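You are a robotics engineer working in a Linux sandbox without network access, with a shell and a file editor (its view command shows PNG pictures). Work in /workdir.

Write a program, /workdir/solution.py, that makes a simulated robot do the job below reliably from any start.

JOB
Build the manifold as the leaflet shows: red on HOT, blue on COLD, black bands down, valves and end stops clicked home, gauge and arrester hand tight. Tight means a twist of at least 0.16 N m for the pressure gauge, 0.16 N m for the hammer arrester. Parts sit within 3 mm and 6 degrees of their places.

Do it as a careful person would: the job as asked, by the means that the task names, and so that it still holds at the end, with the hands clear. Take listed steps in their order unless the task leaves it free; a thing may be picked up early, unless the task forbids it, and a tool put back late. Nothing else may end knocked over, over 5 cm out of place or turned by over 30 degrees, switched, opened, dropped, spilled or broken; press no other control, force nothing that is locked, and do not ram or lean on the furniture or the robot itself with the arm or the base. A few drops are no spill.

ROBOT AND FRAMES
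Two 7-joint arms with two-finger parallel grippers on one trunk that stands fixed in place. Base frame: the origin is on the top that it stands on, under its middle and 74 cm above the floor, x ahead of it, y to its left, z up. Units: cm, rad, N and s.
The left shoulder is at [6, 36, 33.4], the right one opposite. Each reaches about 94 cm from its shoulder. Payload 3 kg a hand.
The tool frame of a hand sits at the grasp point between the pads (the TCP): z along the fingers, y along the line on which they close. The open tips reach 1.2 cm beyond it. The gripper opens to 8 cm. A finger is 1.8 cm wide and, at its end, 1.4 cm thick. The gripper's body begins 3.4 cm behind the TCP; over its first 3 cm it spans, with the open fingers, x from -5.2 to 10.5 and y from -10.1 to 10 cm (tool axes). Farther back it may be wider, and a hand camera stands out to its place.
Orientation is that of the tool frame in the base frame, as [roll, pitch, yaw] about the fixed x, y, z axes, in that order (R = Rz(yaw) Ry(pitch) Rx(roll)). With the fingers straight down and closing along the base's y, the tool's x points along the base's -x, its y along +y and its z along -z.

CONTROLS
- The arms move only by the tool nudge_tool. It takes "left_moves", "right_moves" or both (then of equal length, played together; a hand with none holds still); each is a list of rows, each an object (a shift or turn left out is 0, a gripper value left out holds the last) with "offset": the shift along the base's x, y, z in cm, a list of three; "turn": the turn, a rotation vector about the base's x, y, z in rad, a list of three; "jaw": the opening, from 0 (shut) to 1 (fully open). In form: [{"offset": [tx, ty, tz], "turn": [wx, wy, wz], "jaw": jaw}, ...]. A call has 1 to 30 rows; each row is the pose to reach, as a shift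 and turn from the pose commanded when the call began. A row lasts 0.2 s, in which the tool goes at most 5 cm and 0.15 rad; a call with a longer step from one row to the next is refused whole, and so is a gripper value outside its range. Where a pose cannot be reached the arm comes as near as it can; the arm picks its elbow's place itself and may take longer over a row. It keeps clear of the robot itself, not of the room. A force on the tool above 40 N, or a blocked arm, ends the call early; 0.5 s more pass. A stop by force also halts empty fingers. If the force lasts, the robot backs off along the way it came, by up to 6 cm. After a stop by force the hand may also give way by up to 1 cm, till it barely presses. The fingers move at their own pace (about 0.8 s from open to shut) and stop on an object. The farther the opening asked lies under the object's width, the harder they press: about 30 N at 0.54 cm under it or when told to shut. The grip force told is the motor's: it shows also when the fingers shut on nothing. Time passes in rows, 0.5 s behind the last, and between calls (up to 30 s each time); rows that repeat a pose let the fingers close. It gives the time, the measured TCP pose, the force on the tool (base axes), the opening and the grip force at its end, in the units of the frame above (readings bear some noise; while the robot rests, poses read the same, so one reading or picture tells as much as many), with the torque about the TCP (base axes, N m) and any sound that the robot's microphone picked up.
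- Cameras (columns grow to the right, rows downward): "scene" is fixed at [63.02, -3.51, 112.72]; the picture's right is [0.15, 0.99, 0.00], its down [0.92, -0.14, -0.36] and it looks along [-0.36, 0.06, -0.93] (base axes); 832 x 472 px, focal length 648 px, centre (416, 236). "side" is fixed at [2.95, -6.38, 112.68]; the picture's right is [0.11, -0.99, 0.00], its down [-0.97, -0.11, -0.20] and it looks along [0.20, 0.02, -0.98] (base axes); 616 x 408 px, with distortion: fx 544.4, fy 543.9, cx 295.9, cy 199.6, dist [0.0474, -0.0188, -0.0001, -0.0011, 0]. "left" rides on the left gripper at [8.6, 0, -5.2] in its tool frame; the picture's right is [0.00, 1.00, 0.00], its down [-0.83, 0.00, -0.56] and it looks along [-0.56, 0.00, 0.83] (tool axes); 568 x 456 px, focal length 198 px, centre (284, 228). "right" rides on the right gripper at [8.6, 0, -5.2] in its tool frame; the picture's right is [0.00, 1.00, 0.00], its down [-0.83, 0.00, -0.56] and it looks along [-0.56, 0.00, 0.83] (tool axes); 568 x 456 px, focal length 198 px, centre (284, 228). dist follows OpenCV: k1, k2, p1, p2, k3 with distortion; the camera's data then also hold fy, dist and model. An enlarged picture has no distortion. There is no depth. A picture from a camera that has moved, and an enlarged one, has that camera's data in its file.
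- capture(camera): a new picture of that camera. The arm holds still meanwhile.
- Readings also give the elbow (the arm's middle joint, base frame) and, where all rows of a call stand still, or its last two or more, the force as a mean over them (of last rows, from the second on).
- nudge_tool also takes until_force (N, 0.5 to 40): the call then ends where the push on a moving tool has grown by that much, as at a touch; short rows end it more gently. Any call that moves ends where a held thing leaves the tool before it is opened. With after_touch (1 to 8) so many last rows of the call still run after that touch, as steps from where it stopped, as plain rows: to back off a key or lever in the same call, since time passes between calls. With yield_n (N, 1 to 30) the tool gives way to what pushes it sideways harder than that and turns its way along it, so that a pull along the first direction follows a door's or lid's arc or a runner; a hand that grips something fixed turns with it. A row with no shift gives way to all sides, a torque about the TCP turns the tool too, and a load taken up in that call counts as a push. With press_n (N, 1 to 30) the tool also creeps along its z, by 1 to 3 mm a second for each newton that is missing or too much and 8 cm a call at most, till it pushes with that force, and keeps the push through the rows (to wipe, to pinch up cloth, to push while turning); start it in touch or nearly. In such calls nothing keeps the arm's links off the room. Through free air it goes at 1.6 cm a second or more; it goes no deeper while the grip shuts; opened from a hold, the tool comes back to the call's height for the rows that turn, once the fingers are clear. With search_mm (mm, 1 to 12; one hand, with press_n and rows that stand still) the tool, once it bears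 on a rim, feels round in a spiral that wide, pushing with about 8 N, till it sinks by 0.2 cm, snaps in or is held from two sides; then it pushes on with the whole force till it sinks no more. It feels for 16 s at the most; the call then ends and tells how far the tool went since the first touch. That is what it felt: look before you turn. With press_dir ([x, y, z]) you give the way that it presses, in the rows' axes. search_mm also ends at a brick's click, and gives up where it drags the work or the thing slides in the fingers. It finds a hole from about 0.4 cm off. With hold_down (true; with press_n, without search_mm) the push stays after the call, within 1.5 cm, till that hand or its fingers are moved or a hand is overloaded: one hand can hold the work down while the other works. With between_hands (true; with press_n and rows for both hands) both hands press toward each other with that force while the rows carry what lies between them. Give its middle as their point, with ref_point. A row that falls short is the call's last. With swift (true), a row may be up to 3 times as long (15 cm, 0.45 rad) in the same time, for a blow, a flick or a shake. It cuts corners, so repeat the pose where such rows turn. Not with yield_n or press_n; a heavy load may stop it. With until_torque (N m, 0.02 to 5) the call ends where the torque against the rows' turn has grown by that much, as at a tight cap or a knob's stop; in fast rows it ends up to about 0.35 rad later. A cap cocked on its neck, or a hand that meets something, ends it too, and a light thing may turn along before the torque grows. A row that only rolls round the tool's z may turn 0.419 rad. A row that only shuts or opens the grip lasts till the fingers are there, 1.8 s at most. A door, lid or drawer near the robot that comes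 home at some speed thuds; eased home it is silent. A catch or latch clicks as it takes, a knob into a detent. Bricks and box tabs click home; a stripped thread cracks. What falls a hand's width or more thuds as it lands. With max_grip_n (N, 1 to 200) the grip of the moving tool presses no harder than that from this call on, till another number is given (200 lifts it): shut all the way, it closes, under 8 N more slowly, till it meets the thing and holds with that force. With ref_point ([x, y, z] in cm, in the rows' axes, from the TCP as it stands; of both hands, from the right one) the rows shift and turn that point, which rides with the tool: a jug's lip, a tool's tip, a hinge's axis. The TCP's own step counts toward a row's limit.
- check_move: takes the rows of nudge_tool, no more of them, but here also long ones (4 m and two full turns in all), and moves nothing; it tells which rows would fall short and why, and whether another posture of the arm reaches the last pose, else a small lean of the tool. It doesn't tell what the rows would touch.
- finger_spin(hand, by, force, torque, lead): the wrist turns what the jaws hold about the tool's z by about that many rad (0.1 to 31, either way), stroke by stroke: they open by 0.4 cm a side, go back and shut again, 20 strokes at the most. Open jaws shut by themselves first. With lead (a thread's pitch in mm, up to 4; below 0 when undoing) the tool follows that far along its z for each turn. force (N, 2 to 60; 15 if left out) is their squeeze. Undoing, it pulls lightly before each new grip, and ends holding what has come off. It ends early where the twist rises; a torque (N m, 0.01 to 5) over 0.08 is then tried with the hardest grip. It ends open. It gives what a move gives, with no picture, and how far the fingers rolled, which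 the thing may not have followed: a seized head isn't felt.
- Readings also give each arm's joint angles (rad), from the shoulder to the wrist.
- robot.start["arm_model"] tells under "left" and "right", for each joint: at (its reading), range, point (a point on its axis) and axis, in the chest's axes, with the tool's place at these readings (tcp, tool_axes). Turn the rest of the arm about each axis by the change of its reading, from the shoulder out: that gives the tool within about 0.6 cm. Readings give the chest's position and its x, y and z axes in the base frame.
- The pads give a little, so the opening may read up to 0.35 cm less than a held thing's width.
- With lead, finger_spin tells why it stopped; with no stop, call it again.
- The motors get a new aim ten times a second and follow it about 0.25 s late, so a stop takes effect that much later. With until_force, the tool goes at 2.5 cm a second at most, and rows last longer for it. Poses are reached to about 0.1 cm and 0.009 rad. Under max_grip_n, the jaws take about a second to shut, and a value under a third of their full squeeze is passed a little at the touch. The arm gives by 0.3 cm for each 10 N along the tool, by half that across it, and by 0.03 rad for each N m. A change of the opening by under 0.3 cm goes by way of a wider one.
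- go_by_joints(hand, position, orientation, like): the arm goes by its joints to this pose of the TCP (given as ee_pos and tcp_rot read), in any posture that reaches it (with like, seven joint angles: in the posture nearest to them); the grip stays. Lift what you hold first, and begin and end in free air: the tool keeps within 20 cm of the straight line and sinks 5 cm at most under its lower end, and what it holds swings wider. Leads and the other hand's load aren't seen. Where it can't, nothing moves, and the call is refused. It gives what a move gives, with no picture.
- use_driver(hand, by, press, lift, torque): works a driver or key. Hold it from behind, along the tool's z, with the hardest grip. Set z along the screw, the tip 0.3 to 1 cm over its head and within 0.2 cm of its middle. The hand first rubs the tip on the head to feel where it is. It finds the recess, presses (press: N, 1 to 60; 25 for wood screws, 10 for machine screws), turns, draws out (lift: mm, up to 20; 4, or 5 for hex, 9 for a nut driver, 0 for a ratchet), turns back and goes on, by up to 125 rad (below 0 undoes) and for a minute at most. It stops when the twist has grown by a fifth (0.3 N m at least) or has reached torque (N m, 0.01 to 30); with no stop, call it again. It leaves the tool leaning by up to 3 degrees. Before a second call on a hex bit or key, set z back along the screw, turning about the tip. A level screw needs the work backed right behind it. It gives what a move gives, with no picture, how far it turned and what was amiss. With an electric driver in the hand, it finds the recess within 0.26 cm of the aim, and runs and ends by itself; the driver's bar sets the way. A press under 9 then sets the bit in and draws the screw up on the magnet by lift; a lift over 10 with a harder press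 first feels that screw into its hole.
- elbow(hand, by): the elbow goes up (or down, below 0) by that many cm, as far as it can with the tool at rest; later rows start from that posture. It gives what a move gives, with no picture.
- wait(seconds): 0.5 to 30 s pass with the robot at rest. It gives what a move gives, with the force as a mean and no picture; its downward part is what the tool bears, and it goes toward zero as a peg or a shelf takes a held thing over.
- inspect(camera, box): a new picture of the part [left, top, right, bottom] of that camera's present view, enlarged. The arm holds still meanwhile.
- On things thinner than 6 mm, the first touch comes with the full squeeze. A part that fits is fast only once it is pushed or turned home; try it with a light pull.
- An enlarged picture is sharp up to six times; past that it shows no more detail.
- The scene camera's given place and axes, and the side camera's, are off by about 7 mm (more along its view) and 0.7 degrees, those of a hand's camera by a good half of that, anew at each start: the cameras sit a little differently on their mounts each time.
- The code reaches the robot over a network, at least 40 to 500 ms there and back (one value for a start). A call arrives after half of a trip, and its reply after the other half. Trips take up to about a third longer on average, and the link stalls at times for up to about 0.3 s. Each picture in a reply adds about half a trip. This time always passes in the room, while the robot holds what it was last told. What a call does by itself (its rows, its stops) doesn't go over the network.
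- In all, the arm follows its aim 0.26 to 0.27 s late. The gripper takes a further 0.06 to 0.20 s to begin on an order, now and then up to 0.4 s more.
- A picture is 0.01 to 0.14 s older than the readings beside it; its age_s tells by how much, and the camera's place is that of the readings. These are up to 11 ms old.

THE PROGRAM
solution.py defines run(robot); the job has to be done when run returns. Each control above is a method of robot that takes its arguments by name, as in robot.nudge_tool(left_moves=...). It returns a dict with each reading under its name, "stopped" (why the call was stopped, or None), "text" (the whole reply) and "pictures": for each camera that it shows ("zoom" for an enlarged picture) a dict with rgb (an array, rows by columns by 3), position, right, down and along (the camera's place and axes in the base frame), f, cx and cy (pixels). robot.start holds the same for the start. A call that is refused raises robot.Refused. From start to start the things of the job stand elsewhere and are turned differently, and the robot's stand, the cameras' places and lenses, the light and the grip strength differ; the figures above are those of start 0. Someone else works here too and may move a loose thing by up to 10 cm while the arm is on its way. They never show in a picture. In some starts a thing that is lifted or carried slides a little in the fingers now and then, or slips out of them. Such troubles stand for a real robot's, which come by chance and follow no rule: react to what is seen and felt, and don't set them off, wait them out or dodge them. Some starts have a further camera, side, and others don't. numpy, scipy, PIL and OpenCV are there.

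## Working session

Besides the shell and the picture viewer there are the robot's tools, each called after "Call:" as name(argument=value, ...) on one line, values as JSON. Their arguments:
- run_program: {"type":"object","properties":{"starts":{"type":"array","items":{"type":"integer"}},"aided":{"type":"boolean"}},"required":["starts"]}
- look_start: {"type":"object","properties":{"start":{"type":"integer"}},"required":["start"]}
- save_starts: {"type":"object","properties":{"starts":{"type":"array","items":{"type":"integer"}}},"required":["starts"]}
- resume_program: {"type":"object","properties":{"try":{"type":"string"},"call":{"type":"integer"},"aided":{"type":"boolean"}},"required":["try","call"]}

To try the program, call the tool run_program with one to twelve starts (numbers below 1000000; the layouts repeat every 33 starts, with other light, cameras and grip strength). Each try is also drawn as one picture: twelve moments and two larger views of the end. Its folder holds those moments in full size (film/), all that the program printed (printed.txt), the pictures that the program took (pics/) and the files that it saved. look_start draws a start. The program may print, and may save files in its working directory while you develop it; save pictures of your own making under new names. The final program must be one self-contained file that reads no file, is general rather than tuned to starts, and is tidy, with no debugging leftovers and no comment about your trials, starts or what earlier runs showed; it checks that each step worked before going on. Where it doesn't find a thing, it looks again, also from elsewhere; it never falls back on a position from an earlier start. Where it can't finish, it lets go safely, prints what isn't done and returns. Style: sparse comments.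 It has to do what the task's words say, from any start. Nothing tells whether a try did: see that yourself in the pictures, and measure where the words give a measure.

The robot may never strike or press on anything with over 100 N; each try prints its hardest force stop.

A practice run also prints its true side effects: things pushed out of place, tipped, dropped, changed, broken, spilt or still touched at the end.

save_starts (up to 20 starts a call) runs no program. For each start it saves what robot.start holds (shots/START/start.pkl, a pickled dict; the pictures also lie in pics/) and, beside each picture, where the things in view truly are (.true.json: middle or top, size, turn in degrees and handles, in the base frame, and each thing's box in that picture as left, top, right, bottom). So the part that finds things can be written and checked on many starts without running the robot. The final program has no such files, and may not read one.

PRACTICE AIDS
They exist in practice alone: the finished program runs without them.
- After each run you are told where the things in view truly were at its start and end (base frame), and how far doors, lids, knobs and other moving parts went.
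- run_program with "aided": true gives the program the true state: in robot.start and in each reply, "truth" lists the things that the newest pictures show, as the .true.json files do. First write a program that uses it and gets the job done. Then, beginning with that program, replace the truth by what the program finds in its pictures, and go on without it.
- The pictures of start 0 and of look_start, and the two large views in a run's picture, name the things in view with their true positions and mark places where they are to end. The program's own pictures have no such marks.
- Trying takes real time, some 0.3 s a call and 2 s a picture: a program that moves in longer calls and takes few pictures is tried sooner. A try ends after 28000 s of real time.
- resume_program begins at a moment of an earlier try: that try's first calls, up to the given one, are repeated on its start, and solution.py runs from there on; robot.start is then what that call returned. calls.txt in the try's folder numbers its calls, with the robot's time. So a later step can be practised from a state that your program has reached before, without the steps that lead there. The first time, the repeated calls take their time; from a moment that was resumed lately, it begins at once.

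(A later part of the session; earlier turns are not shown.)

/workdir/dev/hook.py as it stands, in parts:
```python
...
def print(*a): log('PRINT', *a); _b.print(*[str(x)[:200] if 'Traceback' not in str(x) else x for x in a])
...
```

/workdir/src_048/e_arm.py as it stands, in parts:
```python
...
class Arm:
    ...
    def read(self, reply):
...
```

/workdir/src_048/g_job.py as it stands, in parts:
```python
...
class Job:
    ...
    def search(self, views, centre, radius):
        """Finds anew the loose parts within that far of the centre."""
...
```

```bash
cd /workdir
cat src/d_board.py; cat dev/t_crop.py; cat dev/lib.py
```

```text
# ---------------------------------------------------------------- the board

STUB_TOP, PORT_TOP, MAT_TOP = 9.88, 8.2, 0.9
COLD, HOT = -4.8, 4.8
STUBS = np.array([[x, y, STUB_TOP] for x in (COLD, HOT) for y in (-7.0, 0.0, 7.0)])
PORT_Y = 14.3
LABELS = {BLUE: -9.2, RED: 11.9}
MAT = box([-16.0, -40.5, 0], [18.0, 47.5, MAT_TOP])
WOODWORK = [box([-11.0, -12.5, 0], [13.5, 19.5, 2.8]), *(box([x - 2, -35, 0], [x + 2, -17, 2.8]) for x in (5.0, 12.5)),
            *(box([7.8, y - 1.7, 0], [11.2, y + 1.7, 2.8]) for y in (28.0, 38.0))]
TRAY = [box([-26, 49.9, 0], [35, 90, 5.3]), box([-26, 51.5, 0], [35, 90, 9.5])]
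TABLE = box([-26, -40.5, 0], [32, 49, 0])
HEADER = Shape("header", (0, 30.5, 1.6, COPPER, COPPER), (6.7, 8.1, 1.95, PAINT, PAINT), (21.7, 23.1, 1.95, PAINT, PAINT))
STUB = Shape("stub", (0, 4.0, 0.635, COPPER, COPPER), (0, 1.6, 0.9, COPPER, COPPER))
PORT = Shape("port", (0, 2.5, 1.15, BRASS, BRASS))
MARKS = ([(x, y, 5.8, COPPER) for x in (COLD, HOT) for y in (-10, -8.5, -5.5, -2, 2, 3.5, 5, 9)]
         + [(x, y, 5.8, BRASS) for x in (COLD, HOT) for y in (14.5, 17.5, 18.5)]
         + [(x + dx, y, 5.5, colour) for x, colour in ((COLD, BLUE), (HOT, RED)) for dx in (-1.4, 1.4) for y in (-3.8, 11.2)]
         + [(x, y, 2.8, colour) for colour, x in LABELS.items() for y in (0.6, 2.5, 4.5, 6.4)])


@dataclass
class Board:
    """The jig with its mat and racks. Its frame lies under the stubs, x from COLD to HOT and y towards the ports."""
    p: np.ndarray
    yaw: float

    def at(self, local):
        return self.p + np.asarray(local, float) @ turn(UP * self.yaw).T

    def fittings(self):
        along = frame(heading(self.yaw + np.pi / 2), UP)
        return ([Part(HEADER, self.at([x, -11.2, 4.8]), along) for x in (COLD, HOT)]
                + [Part(STUB, self.at(stub - UP * STUB.length), np.eye(3)) for stub in STUBS]
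                + [Part(PORT, self.at([x, PORT_Y, PORT_TOP - PORT.length]), np.eye(3)) for x in (COLD, HOT)])

    def hulls(self):
        """Everything on it that has a part's colour."""
        labels = [self.at(box([x - 1.3, -0.2, 2.7], [x + 1.3, 7.2, 2.8])) for x in LABELS.values()]
        return labels + all_hulls(self.fittings(), 0.2)


def find_board(view):
    """A first guess from the pipes, clips and labels in one wide view, or None."""
    marks = np.array(MARKS)
    colours = marks[:, 3].astype(int)
    image = np.concatenate([view.materials(rows)[..., :WHITE] for rows in np.array_split(view.rgb, 12)])
    centre, yaw = view.eye * [1, 1, 0], 0.0
    for reach, step, swing in ((36, 1.5, np.pi), (2, 0.25, 0.15)):
        blurred = cv2.GaussianBlur(image, (0, 0), 2.5 * step)
        places = plane(centre - reach, centre + reach, step, 0).reshape(-1, 1, 3)
        best = -1
        for angle in yaw + np.arange(-swing, swing, step / 15):
            uv = view.project(np.float32(places + marks[:, :3] @ turn(UP * angle).T))
            u, v = view.cells(uv)
            scores = (blurred[v, u, colours] * view.shows(uv)).mean(1)
            if scores.max() > best:
                best, centre, yaw = scores.max(), places[scores.argmax(), 0], angle
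    return Board(centre, yaw) if best > 0.45 else None


def stub_centre(view, guess, reach):
    """Where the picture shows the grey disc on top of a stub, or None."""
    step = 0.06
    grid = plane(guess - reach - 1, guess + reach + 1, step, guess[2])
    rgb, seen = view.pixels(grid), view.sees(grid)
    grey = seen * ramp(np.linalg.norm(chroma(rgb) - view.camera.wood + [0.14, 0.23], axis=-1) + 0.2 * rgb[..., 1] / view.light, 0.42, 0.27)
    score = cv2.filter2D(grey, -1, ring(0, 0.4, step)) - cv2.filter2D(np.maximum(grey, ~seen), -1, ring(0.68, 0.95, step))
    score[np.linalg.norm(grid - guess, axis=-1) > reach] = 0
    if score.max() < 0.72:
        return None
    centre = first = grid.reshape(-1, 3)[score.argmax()]
    spokes = heading(np.linspace(0, 2 * np.pi, 40, endpoint=False))
    radii = np.linspace(0.25, 0.8, 23)
    for _ in range(3):
        rise = np.diff(view.pixels(centre + spokes[:, None] * radii[:, None]) @ [1, 0, -1], axis=1)
        weight = np.maximum(rise - 0.5 * rise.max(1, keepdims=True), 0) + 1e-9
        edge = weight @ (radii[1:] + radii[:-1]) / 2 / weight.sum(1)
        fit = least_squares(lambda c: spokes[:, :2] @ c[:2] + c[2] - edge, [0, 0, 0.55], loss="cauchy", f_scale=0.03)
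        centre = centre + [fit.x[0], fit.x[1], 0]
    return view.project(centre) if np.median(np.abs(fit.fun)) < 0.035 and np.linalg.norm(centre - first) < 0.22 else None


def calibrate(views, board):
    """Fits the board and the cameras' mounts to the stubs in the views; tells whether that worked."""
    cameras = list(dict.fromkeys(view.camera for view in views))
    strip = board.at(plane((-2, -6), (2, 12), 0.3, 2.8))
    for camera in cameras:
        camera.wood = np.median(np.concatenate([chroma(v.pixels(strip))[v.sees(strip)] for v in views if v.camera is camera]), 0)
    for reach in (1.5, 0.6, 0.3):
        found = [(view, stub, stub_centre(view, board.at(stub), reach)) for view in views for stub in STUBS]
        found = [entry for entry in found if entry[2] is not None]
        if min(sum(view.camera is camera for view, _, _ in found) for camera in cameras) < 14:
            return False

        def misfit(x):
            moved, errors = Board(np.r_[x[:2], 0], x[2]), x[3:].reshape(-1, 6)
            lens = {view: view.camera.place(view.p, view.R, errors[cameras.index(view.camera)]) for view in views}
            out = []
            for view, stub, uv in found:
                local = (moved.at(stub) - lens[view][0]) @ lens[view][1]
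                out.append(view.centre + view.f * local[:2] / local[2] - uv)
            return np.r_[np.ravel(out), np.ravel(errors * [0.2, 0.2, 0.2, 10, 10, 10])]

        fit = least_squares(misfit, np.r_[board.p[:2], board.yaw, np.ravel([c.error for c in cameras])], loss="cauchy", f_scale=0.4)
        board.p, board.yaw = np.r_[fit.x[:2], 0], fit.x[2]
        for camera, error in zip(cameras, fit.x[3:].reshape(-1, 6)):
            camera.error = error
        for view in views:
            view.settle()
    return np.median(np.abs(fit.fun)) < 0.35


def find_leaflet(views, board):
    """Slices of the sloping card behind the board, from where its print agrees between the views."""
    prints = [(view, cv2.GaussianBlur(view.rgb[..., 1], (0, 0), view.f / 130)) for view in views]
    y, z = np.meshgrid(np.arange(-30, 40, 0.5), np.arange(3, 16, 0.5), indexing="ij")

    def agreement(foot, slope, part=np.s_[:]):
        points = np.float32(board.at(np.stack([foot + slope * z[part], y[part], z[part]], -1)))
        details, seen = [], np.array([view.sees(points) for view, _ in prints])
        for view, grey in prints:
            detail = np.log(sample(grey, view.project(points)) + 12)
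            detail -= cv2.blur(detail, (5, 5))
            details.append(detail / np.sqrt(cv2.blur(detail ** 2, (5, 5)) + 1e-4))
        details, count = np.array(details) * seen, seen.sum(0)
        return ((details.sum(0) ** 2 - (details ** 2).sum(0)) / (count * (count - 1) + 1)).mean(1)

    middles, slopes = np.meshgrid(np.arange(20, 34, 0.5), np.arange(0.2, 0.9, 0.1))
    foot, slope = max(zip((middles - 9 * slopes).ravel(), slopes.ravel()), key=lambda c: agreement(*c, np.s_[45:90]).mean())
    profile = ndi.gaussian_filter1d(agreement(foot, slope), 2)
    if profile.max() < 0.25:
        return []
    card = y[profile > 0.25 * profile.max(), 0]
    middle, half = (card.min() + card.max()) / 2, max(np.ptp(card) / 2 + 0.5, 22.6)
    return [board.at(box([foot + slope * (top - 1) - 0.3, middle - half, 0], [foot + 30, middle + half, top])) for top in range(1, 26)]


exec(open('/workdir/dev/rv.py').read())
# run x,y,z half views...
d,view,b,ground=loadrun(sys.argv[1]); P=np.array(sys.argv[2].split(','),float); half=float(sys.argv[3]); ims=[]
ks=[int(k) for k in sys.argv[4:]]
if len(ks)==2 and ks[1]-ks[0]>1: ks=range(ks[0],ks[1]+1)
for k in ks:
    v=view(k); uv=v.project(P)
    if not v.sees(P[None]).all(): continue
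    s=half*v.f/np.linalg.norm(v.eye-P); M=np.float32([[150/s,0,150-uv[0]*150/s],[0,150/s,150-uv[1]*150/s]])
    im=cv2.warpAffine(v.rgb,M,(300,300),flags=cv2.INTER_CUBIC); cv2.putText(im,'%d n%d'%(k,v.q['n']),(5,20),0,.6,(255,255,0),2); cv2.circle(im,(150,150),2,(0,255,0),-1); ims.append(im)
sheet(ims[:12],4,1.0)
import glob,pickle,time,sys,os
for _f in sorted(glob.glob('/workdir/src/[a-y]_*.py')): exec(compile(open(_f).read(),_f,'exec'))
np.set_printoptions(precision=3,suppress=True,linewidth=170)
def load(s,cal=True):
    d=pickle.load(open(glob.glob(f'/workdir/runs/02[01]_start{s}/survey.pkl')[0],'rb'))
    cams={h:Camera() for h in('left','right')}; c=None
    if cal:
        c=pickle.load(open(f'/workdir/dev/cal{s}.pkl','rb'))
        for h in cams: cams[h].error,cams[h].wood=c[h]
    vs=[]
    for q in d['views']:
        v=View(cams[q['hand']],q['p'],q['R'],8,q); v.tag=q['tag']; v.hand=q['hand']; vs.append(v)
    return d,cams,vs,(Board(c['board'][0]*[1,1,0],c['board'][1]) if cal else None)
ST=[0,1,3,4,6,8,11,12,14,18,19,21,22,23]
def draw(v,hulls,im=None,c=(0,255,0)):
    im=v.rgb.copy() if im is None else im
    cs,_=cv2.findContours(v.cover(hulls).astype(np.uint8),cv2.RETR_LIST,cv2.CHAIN_APPROX_NONE); cv2.drawContours(im,cs,-1,c,1)
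    return im
def sheet(ims,cols=3,scale=1):
    ims=[cv2.resize(i,(int(568*scale),int(456*scale)),interpolation=cv2.INTER_AREA) for i in ims]; ims+=[ims[0]*0]*(-len(ims)%cols)
    cv2.imwrite('/workdir/v/a.png',np.vstack([np.hstack(ims[i:i+cols]) for i in range(0,len(ims),cols)])[:,:,::-1])
class FakeRobot:
    start=pickle.load(open('/workdir/shots/0/start.pkl','rb'))
def parts_of(s): return [Part([x for x in SHAPES if x.name==n][0],p,R,c,m) for n,p,R,c,m in pickle.load(open(f'/workdir/dev/parts{s}.pkl','rb'))]
def yl(R): return round(float(wrap(bearing(R[:,1])-np.pi/2)),2),round(float(np.arcsin(R[2,0])),2)
```

```bash
cd /workdir; timeout 100 python3 dev/t_crop.py 048_start341 35,20,2.5 7 40 62; cat dev/dry.py
```

```text
exec(open('/workdir/dev/rv.py').read())
class Dry:
    Refused=ValueError
    def __init__(s):
        s.start=dict(FakeRobot.start); s.st=dict(s.start); s.n=0; s.grip=0
    def nudge_tool(s,**k):
        h='left' if 'left_moves' in k else 'right'; r=k[h+'_moves'][-1]; st=s.st=dict(s.st); s.n+=1
        st[h+'_ee_pos']=np.add(st[h+'_ee_pos'],r['offset']); st[h+'_contact_force']=[0,0,0]; st[h+'_joint angles']=[0]*7
        st[h+'_tcp_rot']=(Rot.from_rotvec(r['turn'])*Rot.from_euler('xyz',st[h+'_tcp_rot'])).as_euler('xyz')
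        if 'jaw' in r: st[h+'_width']=r['jaw']*8 or s.grip
        return st
    def check_move(s,**k): return {}
    def finger_spin(s,**k): return dict(s.st,stopped='twist')
Arm.look=lambda *a:None
def _f(v): return ','.join('%.1f'%x for x in np.ravel(v))
class DJ(Job):
    def find_jig(s): return []
    def survey(s,views=()): pass
    def confirm(s,p,v): return p
    def check_hold(s): return True
    def track(s,*a): pass
    def inspect(s,seats): pass
    def tighten(s): return True
    def take_hold(s,g):
        s.robot.grip=GRIPS[g.part.shape].width; p=g.part
        if g.cost>6 or s.loud: print('   %s(%s%s) %s %.1f'%(p.shape.name[:3],_f(p.middle),'' if p.upright else ' ax '+_f(p.R[:,2]),g.arm.name[0],g.cost),yl(g.R),_f(p.within(g.p,g.R).at(GRIPS[p.shape].height)),'mg %.2f'%g.arm.margin(hand_points(g.opening),g.p[None],g.R[None])[0],end='')
        s.loud=s.shown=g.cost>6 or s.loud; s.loud=False
        Job.take_hold(s,g)
    def set_down(s,seat):
        Job.set_down(s,seat); p=s.loose[-1]; print(' -> put',_f(p.middle),'' if p.upright else _f(p.R[:,2]),yl(s.arm.R)); s.loud=True
    def catch(s,seat): return True
    def insert(s,seat):
        r=Job.insert(s,seat)
        if r and s.shown: print(' -> in',seat.name,yl(s.arm.R))
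        return r
def setup(name):
    if name.isdigit():
        c=pickle.load(open(f'/workdir/dev/cal{name}.pkl','rb')); b=Board(c['board'][0]*[1,1,0],0); ps=[grounded(p) for p in parts_of(int(name))]
        fixed=[b.at(MAT)]+[b.at(w) for w in WOODWORK+TRAY]+all_hulls(b.fittings())+find_leaflet(load(int(name))[2],b)
    else:
        d=pickle.load(open(glob.glob(f'/workdir/runs/{name}/views.pkl')[0],'rb')); b=Board(*d['board']); fixed=d['fixed']; ps=[mkpart(t) for t in d.get('first',d['loose'])]
    j=DJ(Dry()); j.board,j.steps,j.fixed,j.loose,j.loud=b,leaflet_steps(b),fixed,[p for p in ps if p.middle[1]>-44],False
    j.ground=Bench([b.at(h) for h in(MAT,*WOODWORK)])
    return j
if sys.argv[0].endswith('dry.py'):
  for name in sys.argv[1:]:
    j=setup(name); t=time.time()
    try: j.build(); r='ok'
    except (Stuck,Setback) as e: r='STUCK %s; left %s'%(e,[_f(p.middle) for p in j.loose][:3])
    print(name,r,'%d calls %.0f s'%(j.robot.n,time.time()-t),flush=True)
```

View /workdir/v/a.png

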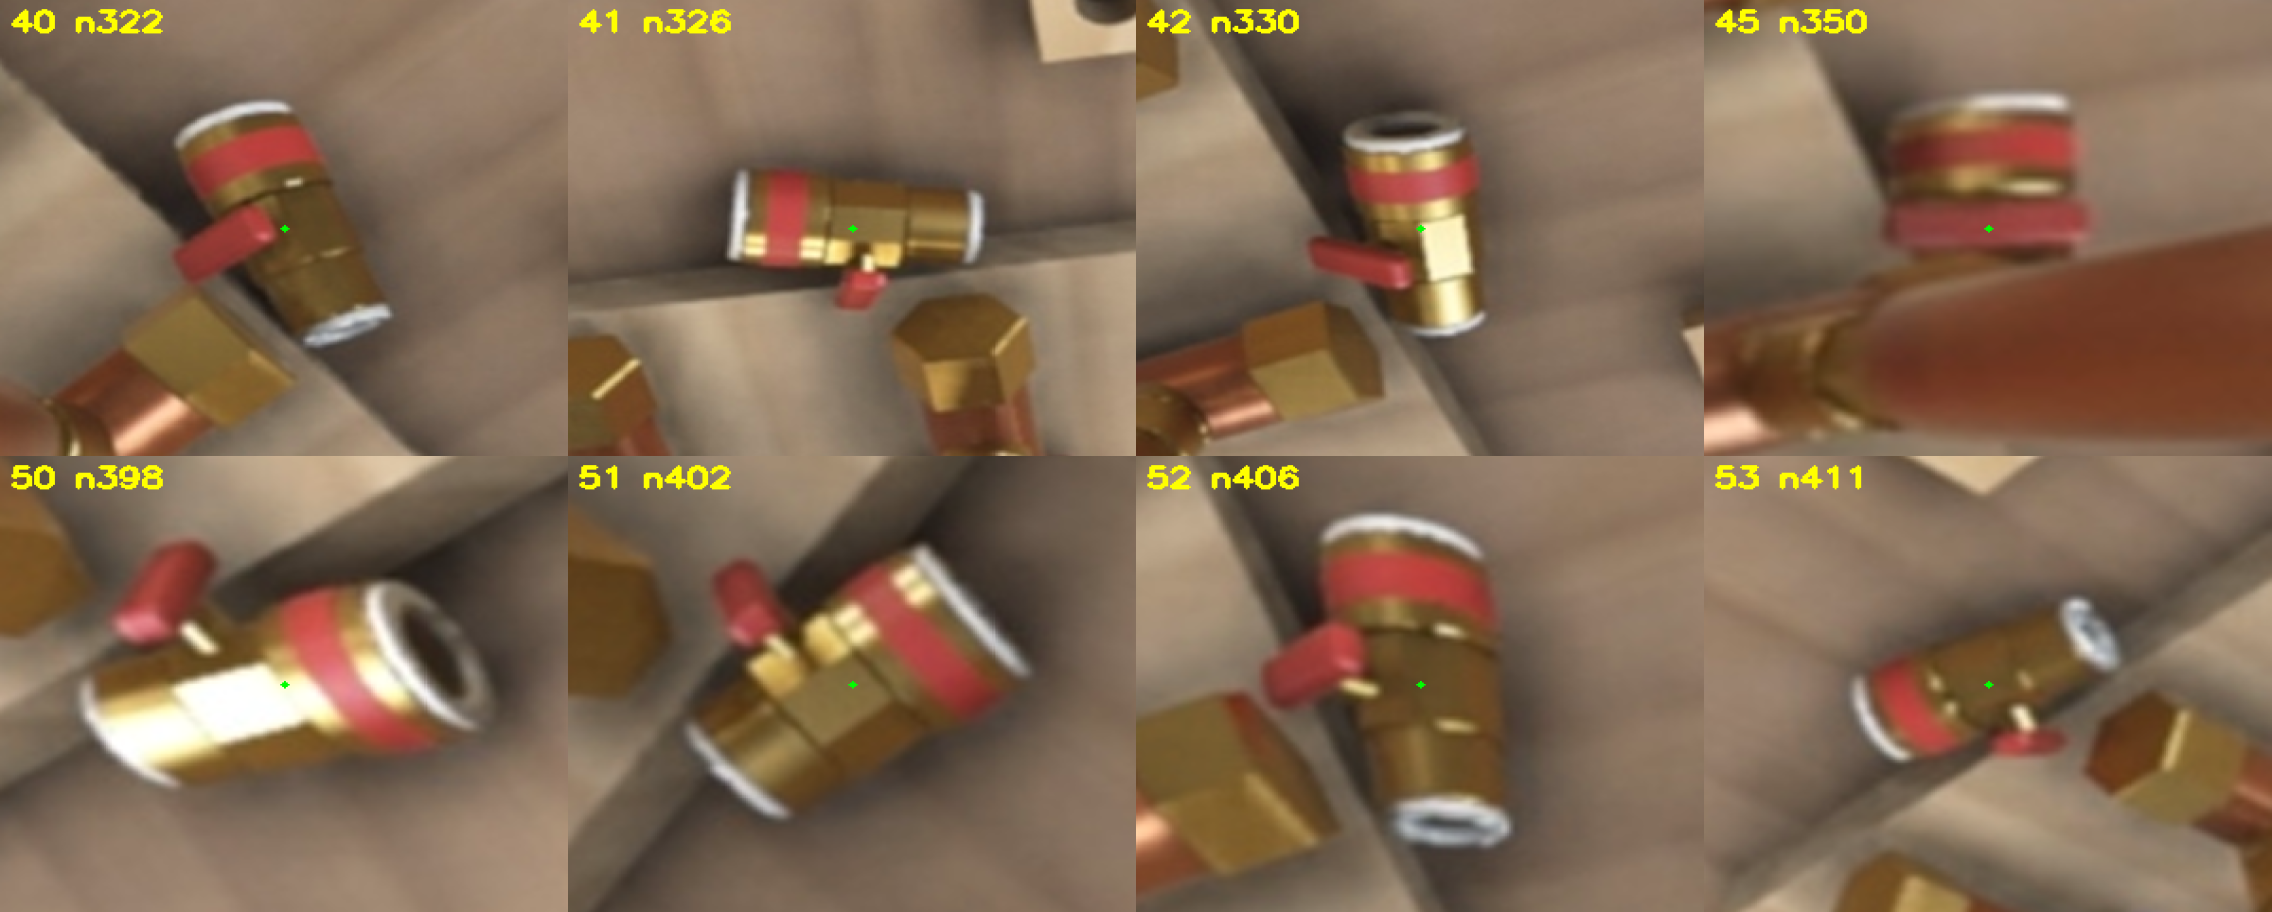

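```bash
cd /workdir; python3 - <<'E'
import glob,re
import numpy as np
n=0;runs=0;withslip=0
for f in sorted(glob.glob('runs/0[34]*_start*/log.txt')):
    L=open(f).read().splitlines()
    if len(L)<100: continue
    runs+=1; g=None; had=False
    for i,l in enumerate(L):
        m=re.search(r'\[(\d+) (\d+)\] GRASP (\w+) (\w+)\(([-\d.,]+)',l)
        if m: g=m
        if ' held ' in l and 'stopped' not in l: h=re.match(r'\[(\d+) (\d+)\]',l)
        if 'slipped' in l and g:
            had=True; m=re.match(r'\[(\d+) (\d+)\]',l)
            s=next((x for x in L[i:i+25] if '] search' in x),'')
            c=re.search(r'search ([-\d.,]+)',s)
            P=np.array(g[5].split(','),float)[:2]
            C=np.array(c[1].split(','),float)[:2] if c else P*np.nan
            found=[x for x in re.findall(r'(\w+)\(([-\d.,]+)( ax [-\d.,]+)? m([\d.]+)\)',s) if x[0]==g[4]]
            found.sort(key=lambda x:(not x[2], np.linalg.norm(np.array(x[1].split(','),float)[:2]-C)))
            print(f.split('/')[1][:14].ljust(14),g[4].ljust(4),'dn',int(m[1])-int(h[1]),'dt',int(m[2])-int(h[2]),'from',P.round(0),'moved %.0f'%np.linalg.norm(C-P),'found',' '.join(found[0][1:3]) if found else None)
    withslip+=had
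print(runs,withslip)
E
```

```text
033_start0     bval dn 3 dt 4 from [31. 32.] moved 0 found 32.30,32.34,0.90 
033_start18    end  dn 1 dt 2 from [ 14. -22.] moved 0 found 13.71,-17.23,0.98  ax -0.89,-0.46,0.04
033_start2     bval dn 4 dt 6 from [36. 32.] moved 22 found None
033_start2     end  dn 1 dt 1 from [ 32. -28.] moved 0 found 31.81,-28.48,0.90 
033_start5     end  dn 1 dt 2 from [ 29. -32.] moved 0 found 29.00,-31.81,0.90 
033_start7     arr  dn 1 dt 2 from [54. 40.] moved 5 found 54.79,40.43,1.28  ax 0.72,-0.69,0.01
033_start7     bval dn 17 dt 28 from [28. -8.] moved nan found None
033_start7     bval dn 4 dt 5 from [ 59. -34.] moved 21 found None
033_start7     bval dn 1 dt 2 from [ 59. -34.] moved 0 found 57.58,-39.22,1.73  ax -0.99,-0.06,-0.12
033_start7     bval dn 1 dt 2 from [ 56. -36.] moved nan found None
037_start10    end  dn 18 dt 28 from [27. -1.] moved 44 found None
037_start20    bval dn 1 dt 2 from [23. 33.] moved 0 found 22.48,32.57,0.90 
037_start20    bval dn 1 dt 1 from [22. 33.] moved 0 found 22.57,32.51,0.90 
037_start6     rval dn 1 dt 2 from [24. 39.] moved 0 found 24.06,39.04,0.90 
037_start6     bval dn 1 dt 2 from [24. 25.] moved 0 found 24.06,24.96,0.90 
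037_start6     end  dn 3 dt 5 from [ 41. -29.] moved 0 found 41.50,-29.31,0.90 
037_start7     rval dn 1 dt 1 from [29. 26.] moved 0 found 29.13,26.34,0.90 
041_start18    rval dn 1 dt 2 from [31. 25.] moved 0 found 31.71,24.84,0.90 
041_start18    end  dn 5 dt 7 from [ 58. -32.] moved 44 found 39.88,1.13,2.80 
041_start21    rval dn 1 dt 2 from [29. 34.] moved 0 found 29.22,34.09,0.90 
041_start24    end  dn 1 dt 2 from [ 26. -40.] moved 0 found 25.58,-39.27,0.90 
041_start24    end  dn 1 dt 2 from [ 31. -34.] moved 0 found 30.50,-33.99,0.90 
041_start26    rval dn 1 dt 3 from [42. 37.] moved 0 found 41.96,36.62,0.90 
041_start29    rval dn 4 dt 3 from [24. 39.] moved 0 found 23.79,39.05,0.90 
045_start0     end  dn 11 dt 18 from [ 29. -33.] moved 25 found 43.50,-10.76,2.80 
045_start5     rval dn 4 dt 4 from [31. 39.] moved 0 found 32.26,38.28,0.90 
047_start52    rval dn 4 dt 5 from [32. 25.] moved 0 found 31.70,24.72,2.32  ax -0.94,-0.05,0.32
047_start61    arr  dn 4 dt 4 from [47. 33.] moved 0 found 46.98,32.77,0.90 
048_start335   bval dn 1 dt 2 from [24. 32.] moved 0 found 24.15,31.86,0.90 
048_start340   bval dn 4 dt 4 from [31. 32.] moved 0 found 32.33,31.05,0.90 
048_start340   bval dn 4 dt 5 from [24. 25.] moved 1 found 24.99,24.65,0.90 
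048_start340   end  dn 1 dt 2 from [ 27. -26.] moved 0 found 27.44,-26.05,0.90 
048_start340   end  dn 1 dt 2 from [ 27. -26.] moved 0 found 27.36,-25.86,0.90 
048_start340   end  dn 4 dt 4 from [ 12. -14.] moved 0 found 15.11,-17.62,2.50  ax -0.00,0.00,-1.00
048_start345   bval dn 1 dt 2 from [24. 32.] moved 0 found 23.96,31.90,0.90 
048_start345   end  dn 4 dt 4 from [ 24. -41.] moved 0 found 25.81,-41.85,2.01  ax 0.90,0.43,-0.03
048_start347   rval dn 4 dt 4 from [34. 24.] moved 0 found 35.26,36.96,0.90 
048_start347   rval dn 1 dt 2 from [24. 39.] moved 0 found 24.15,38.58,0.90 
048_start347   rval dn 5 dt 9 from [52. 28.] moved 6 found 53.87,33.46,1.79  ax 0.85,-0.51,-0.13
048_start347   end  dn 4 dt 4 from [ 21. -28.] moved 0 found 20.87,-28.74,0.90 
048_start347   end  dn 4 dt 4 from [ 21. -29.] moved 0 found 20.77,-28.63,0.90 
68 22
```

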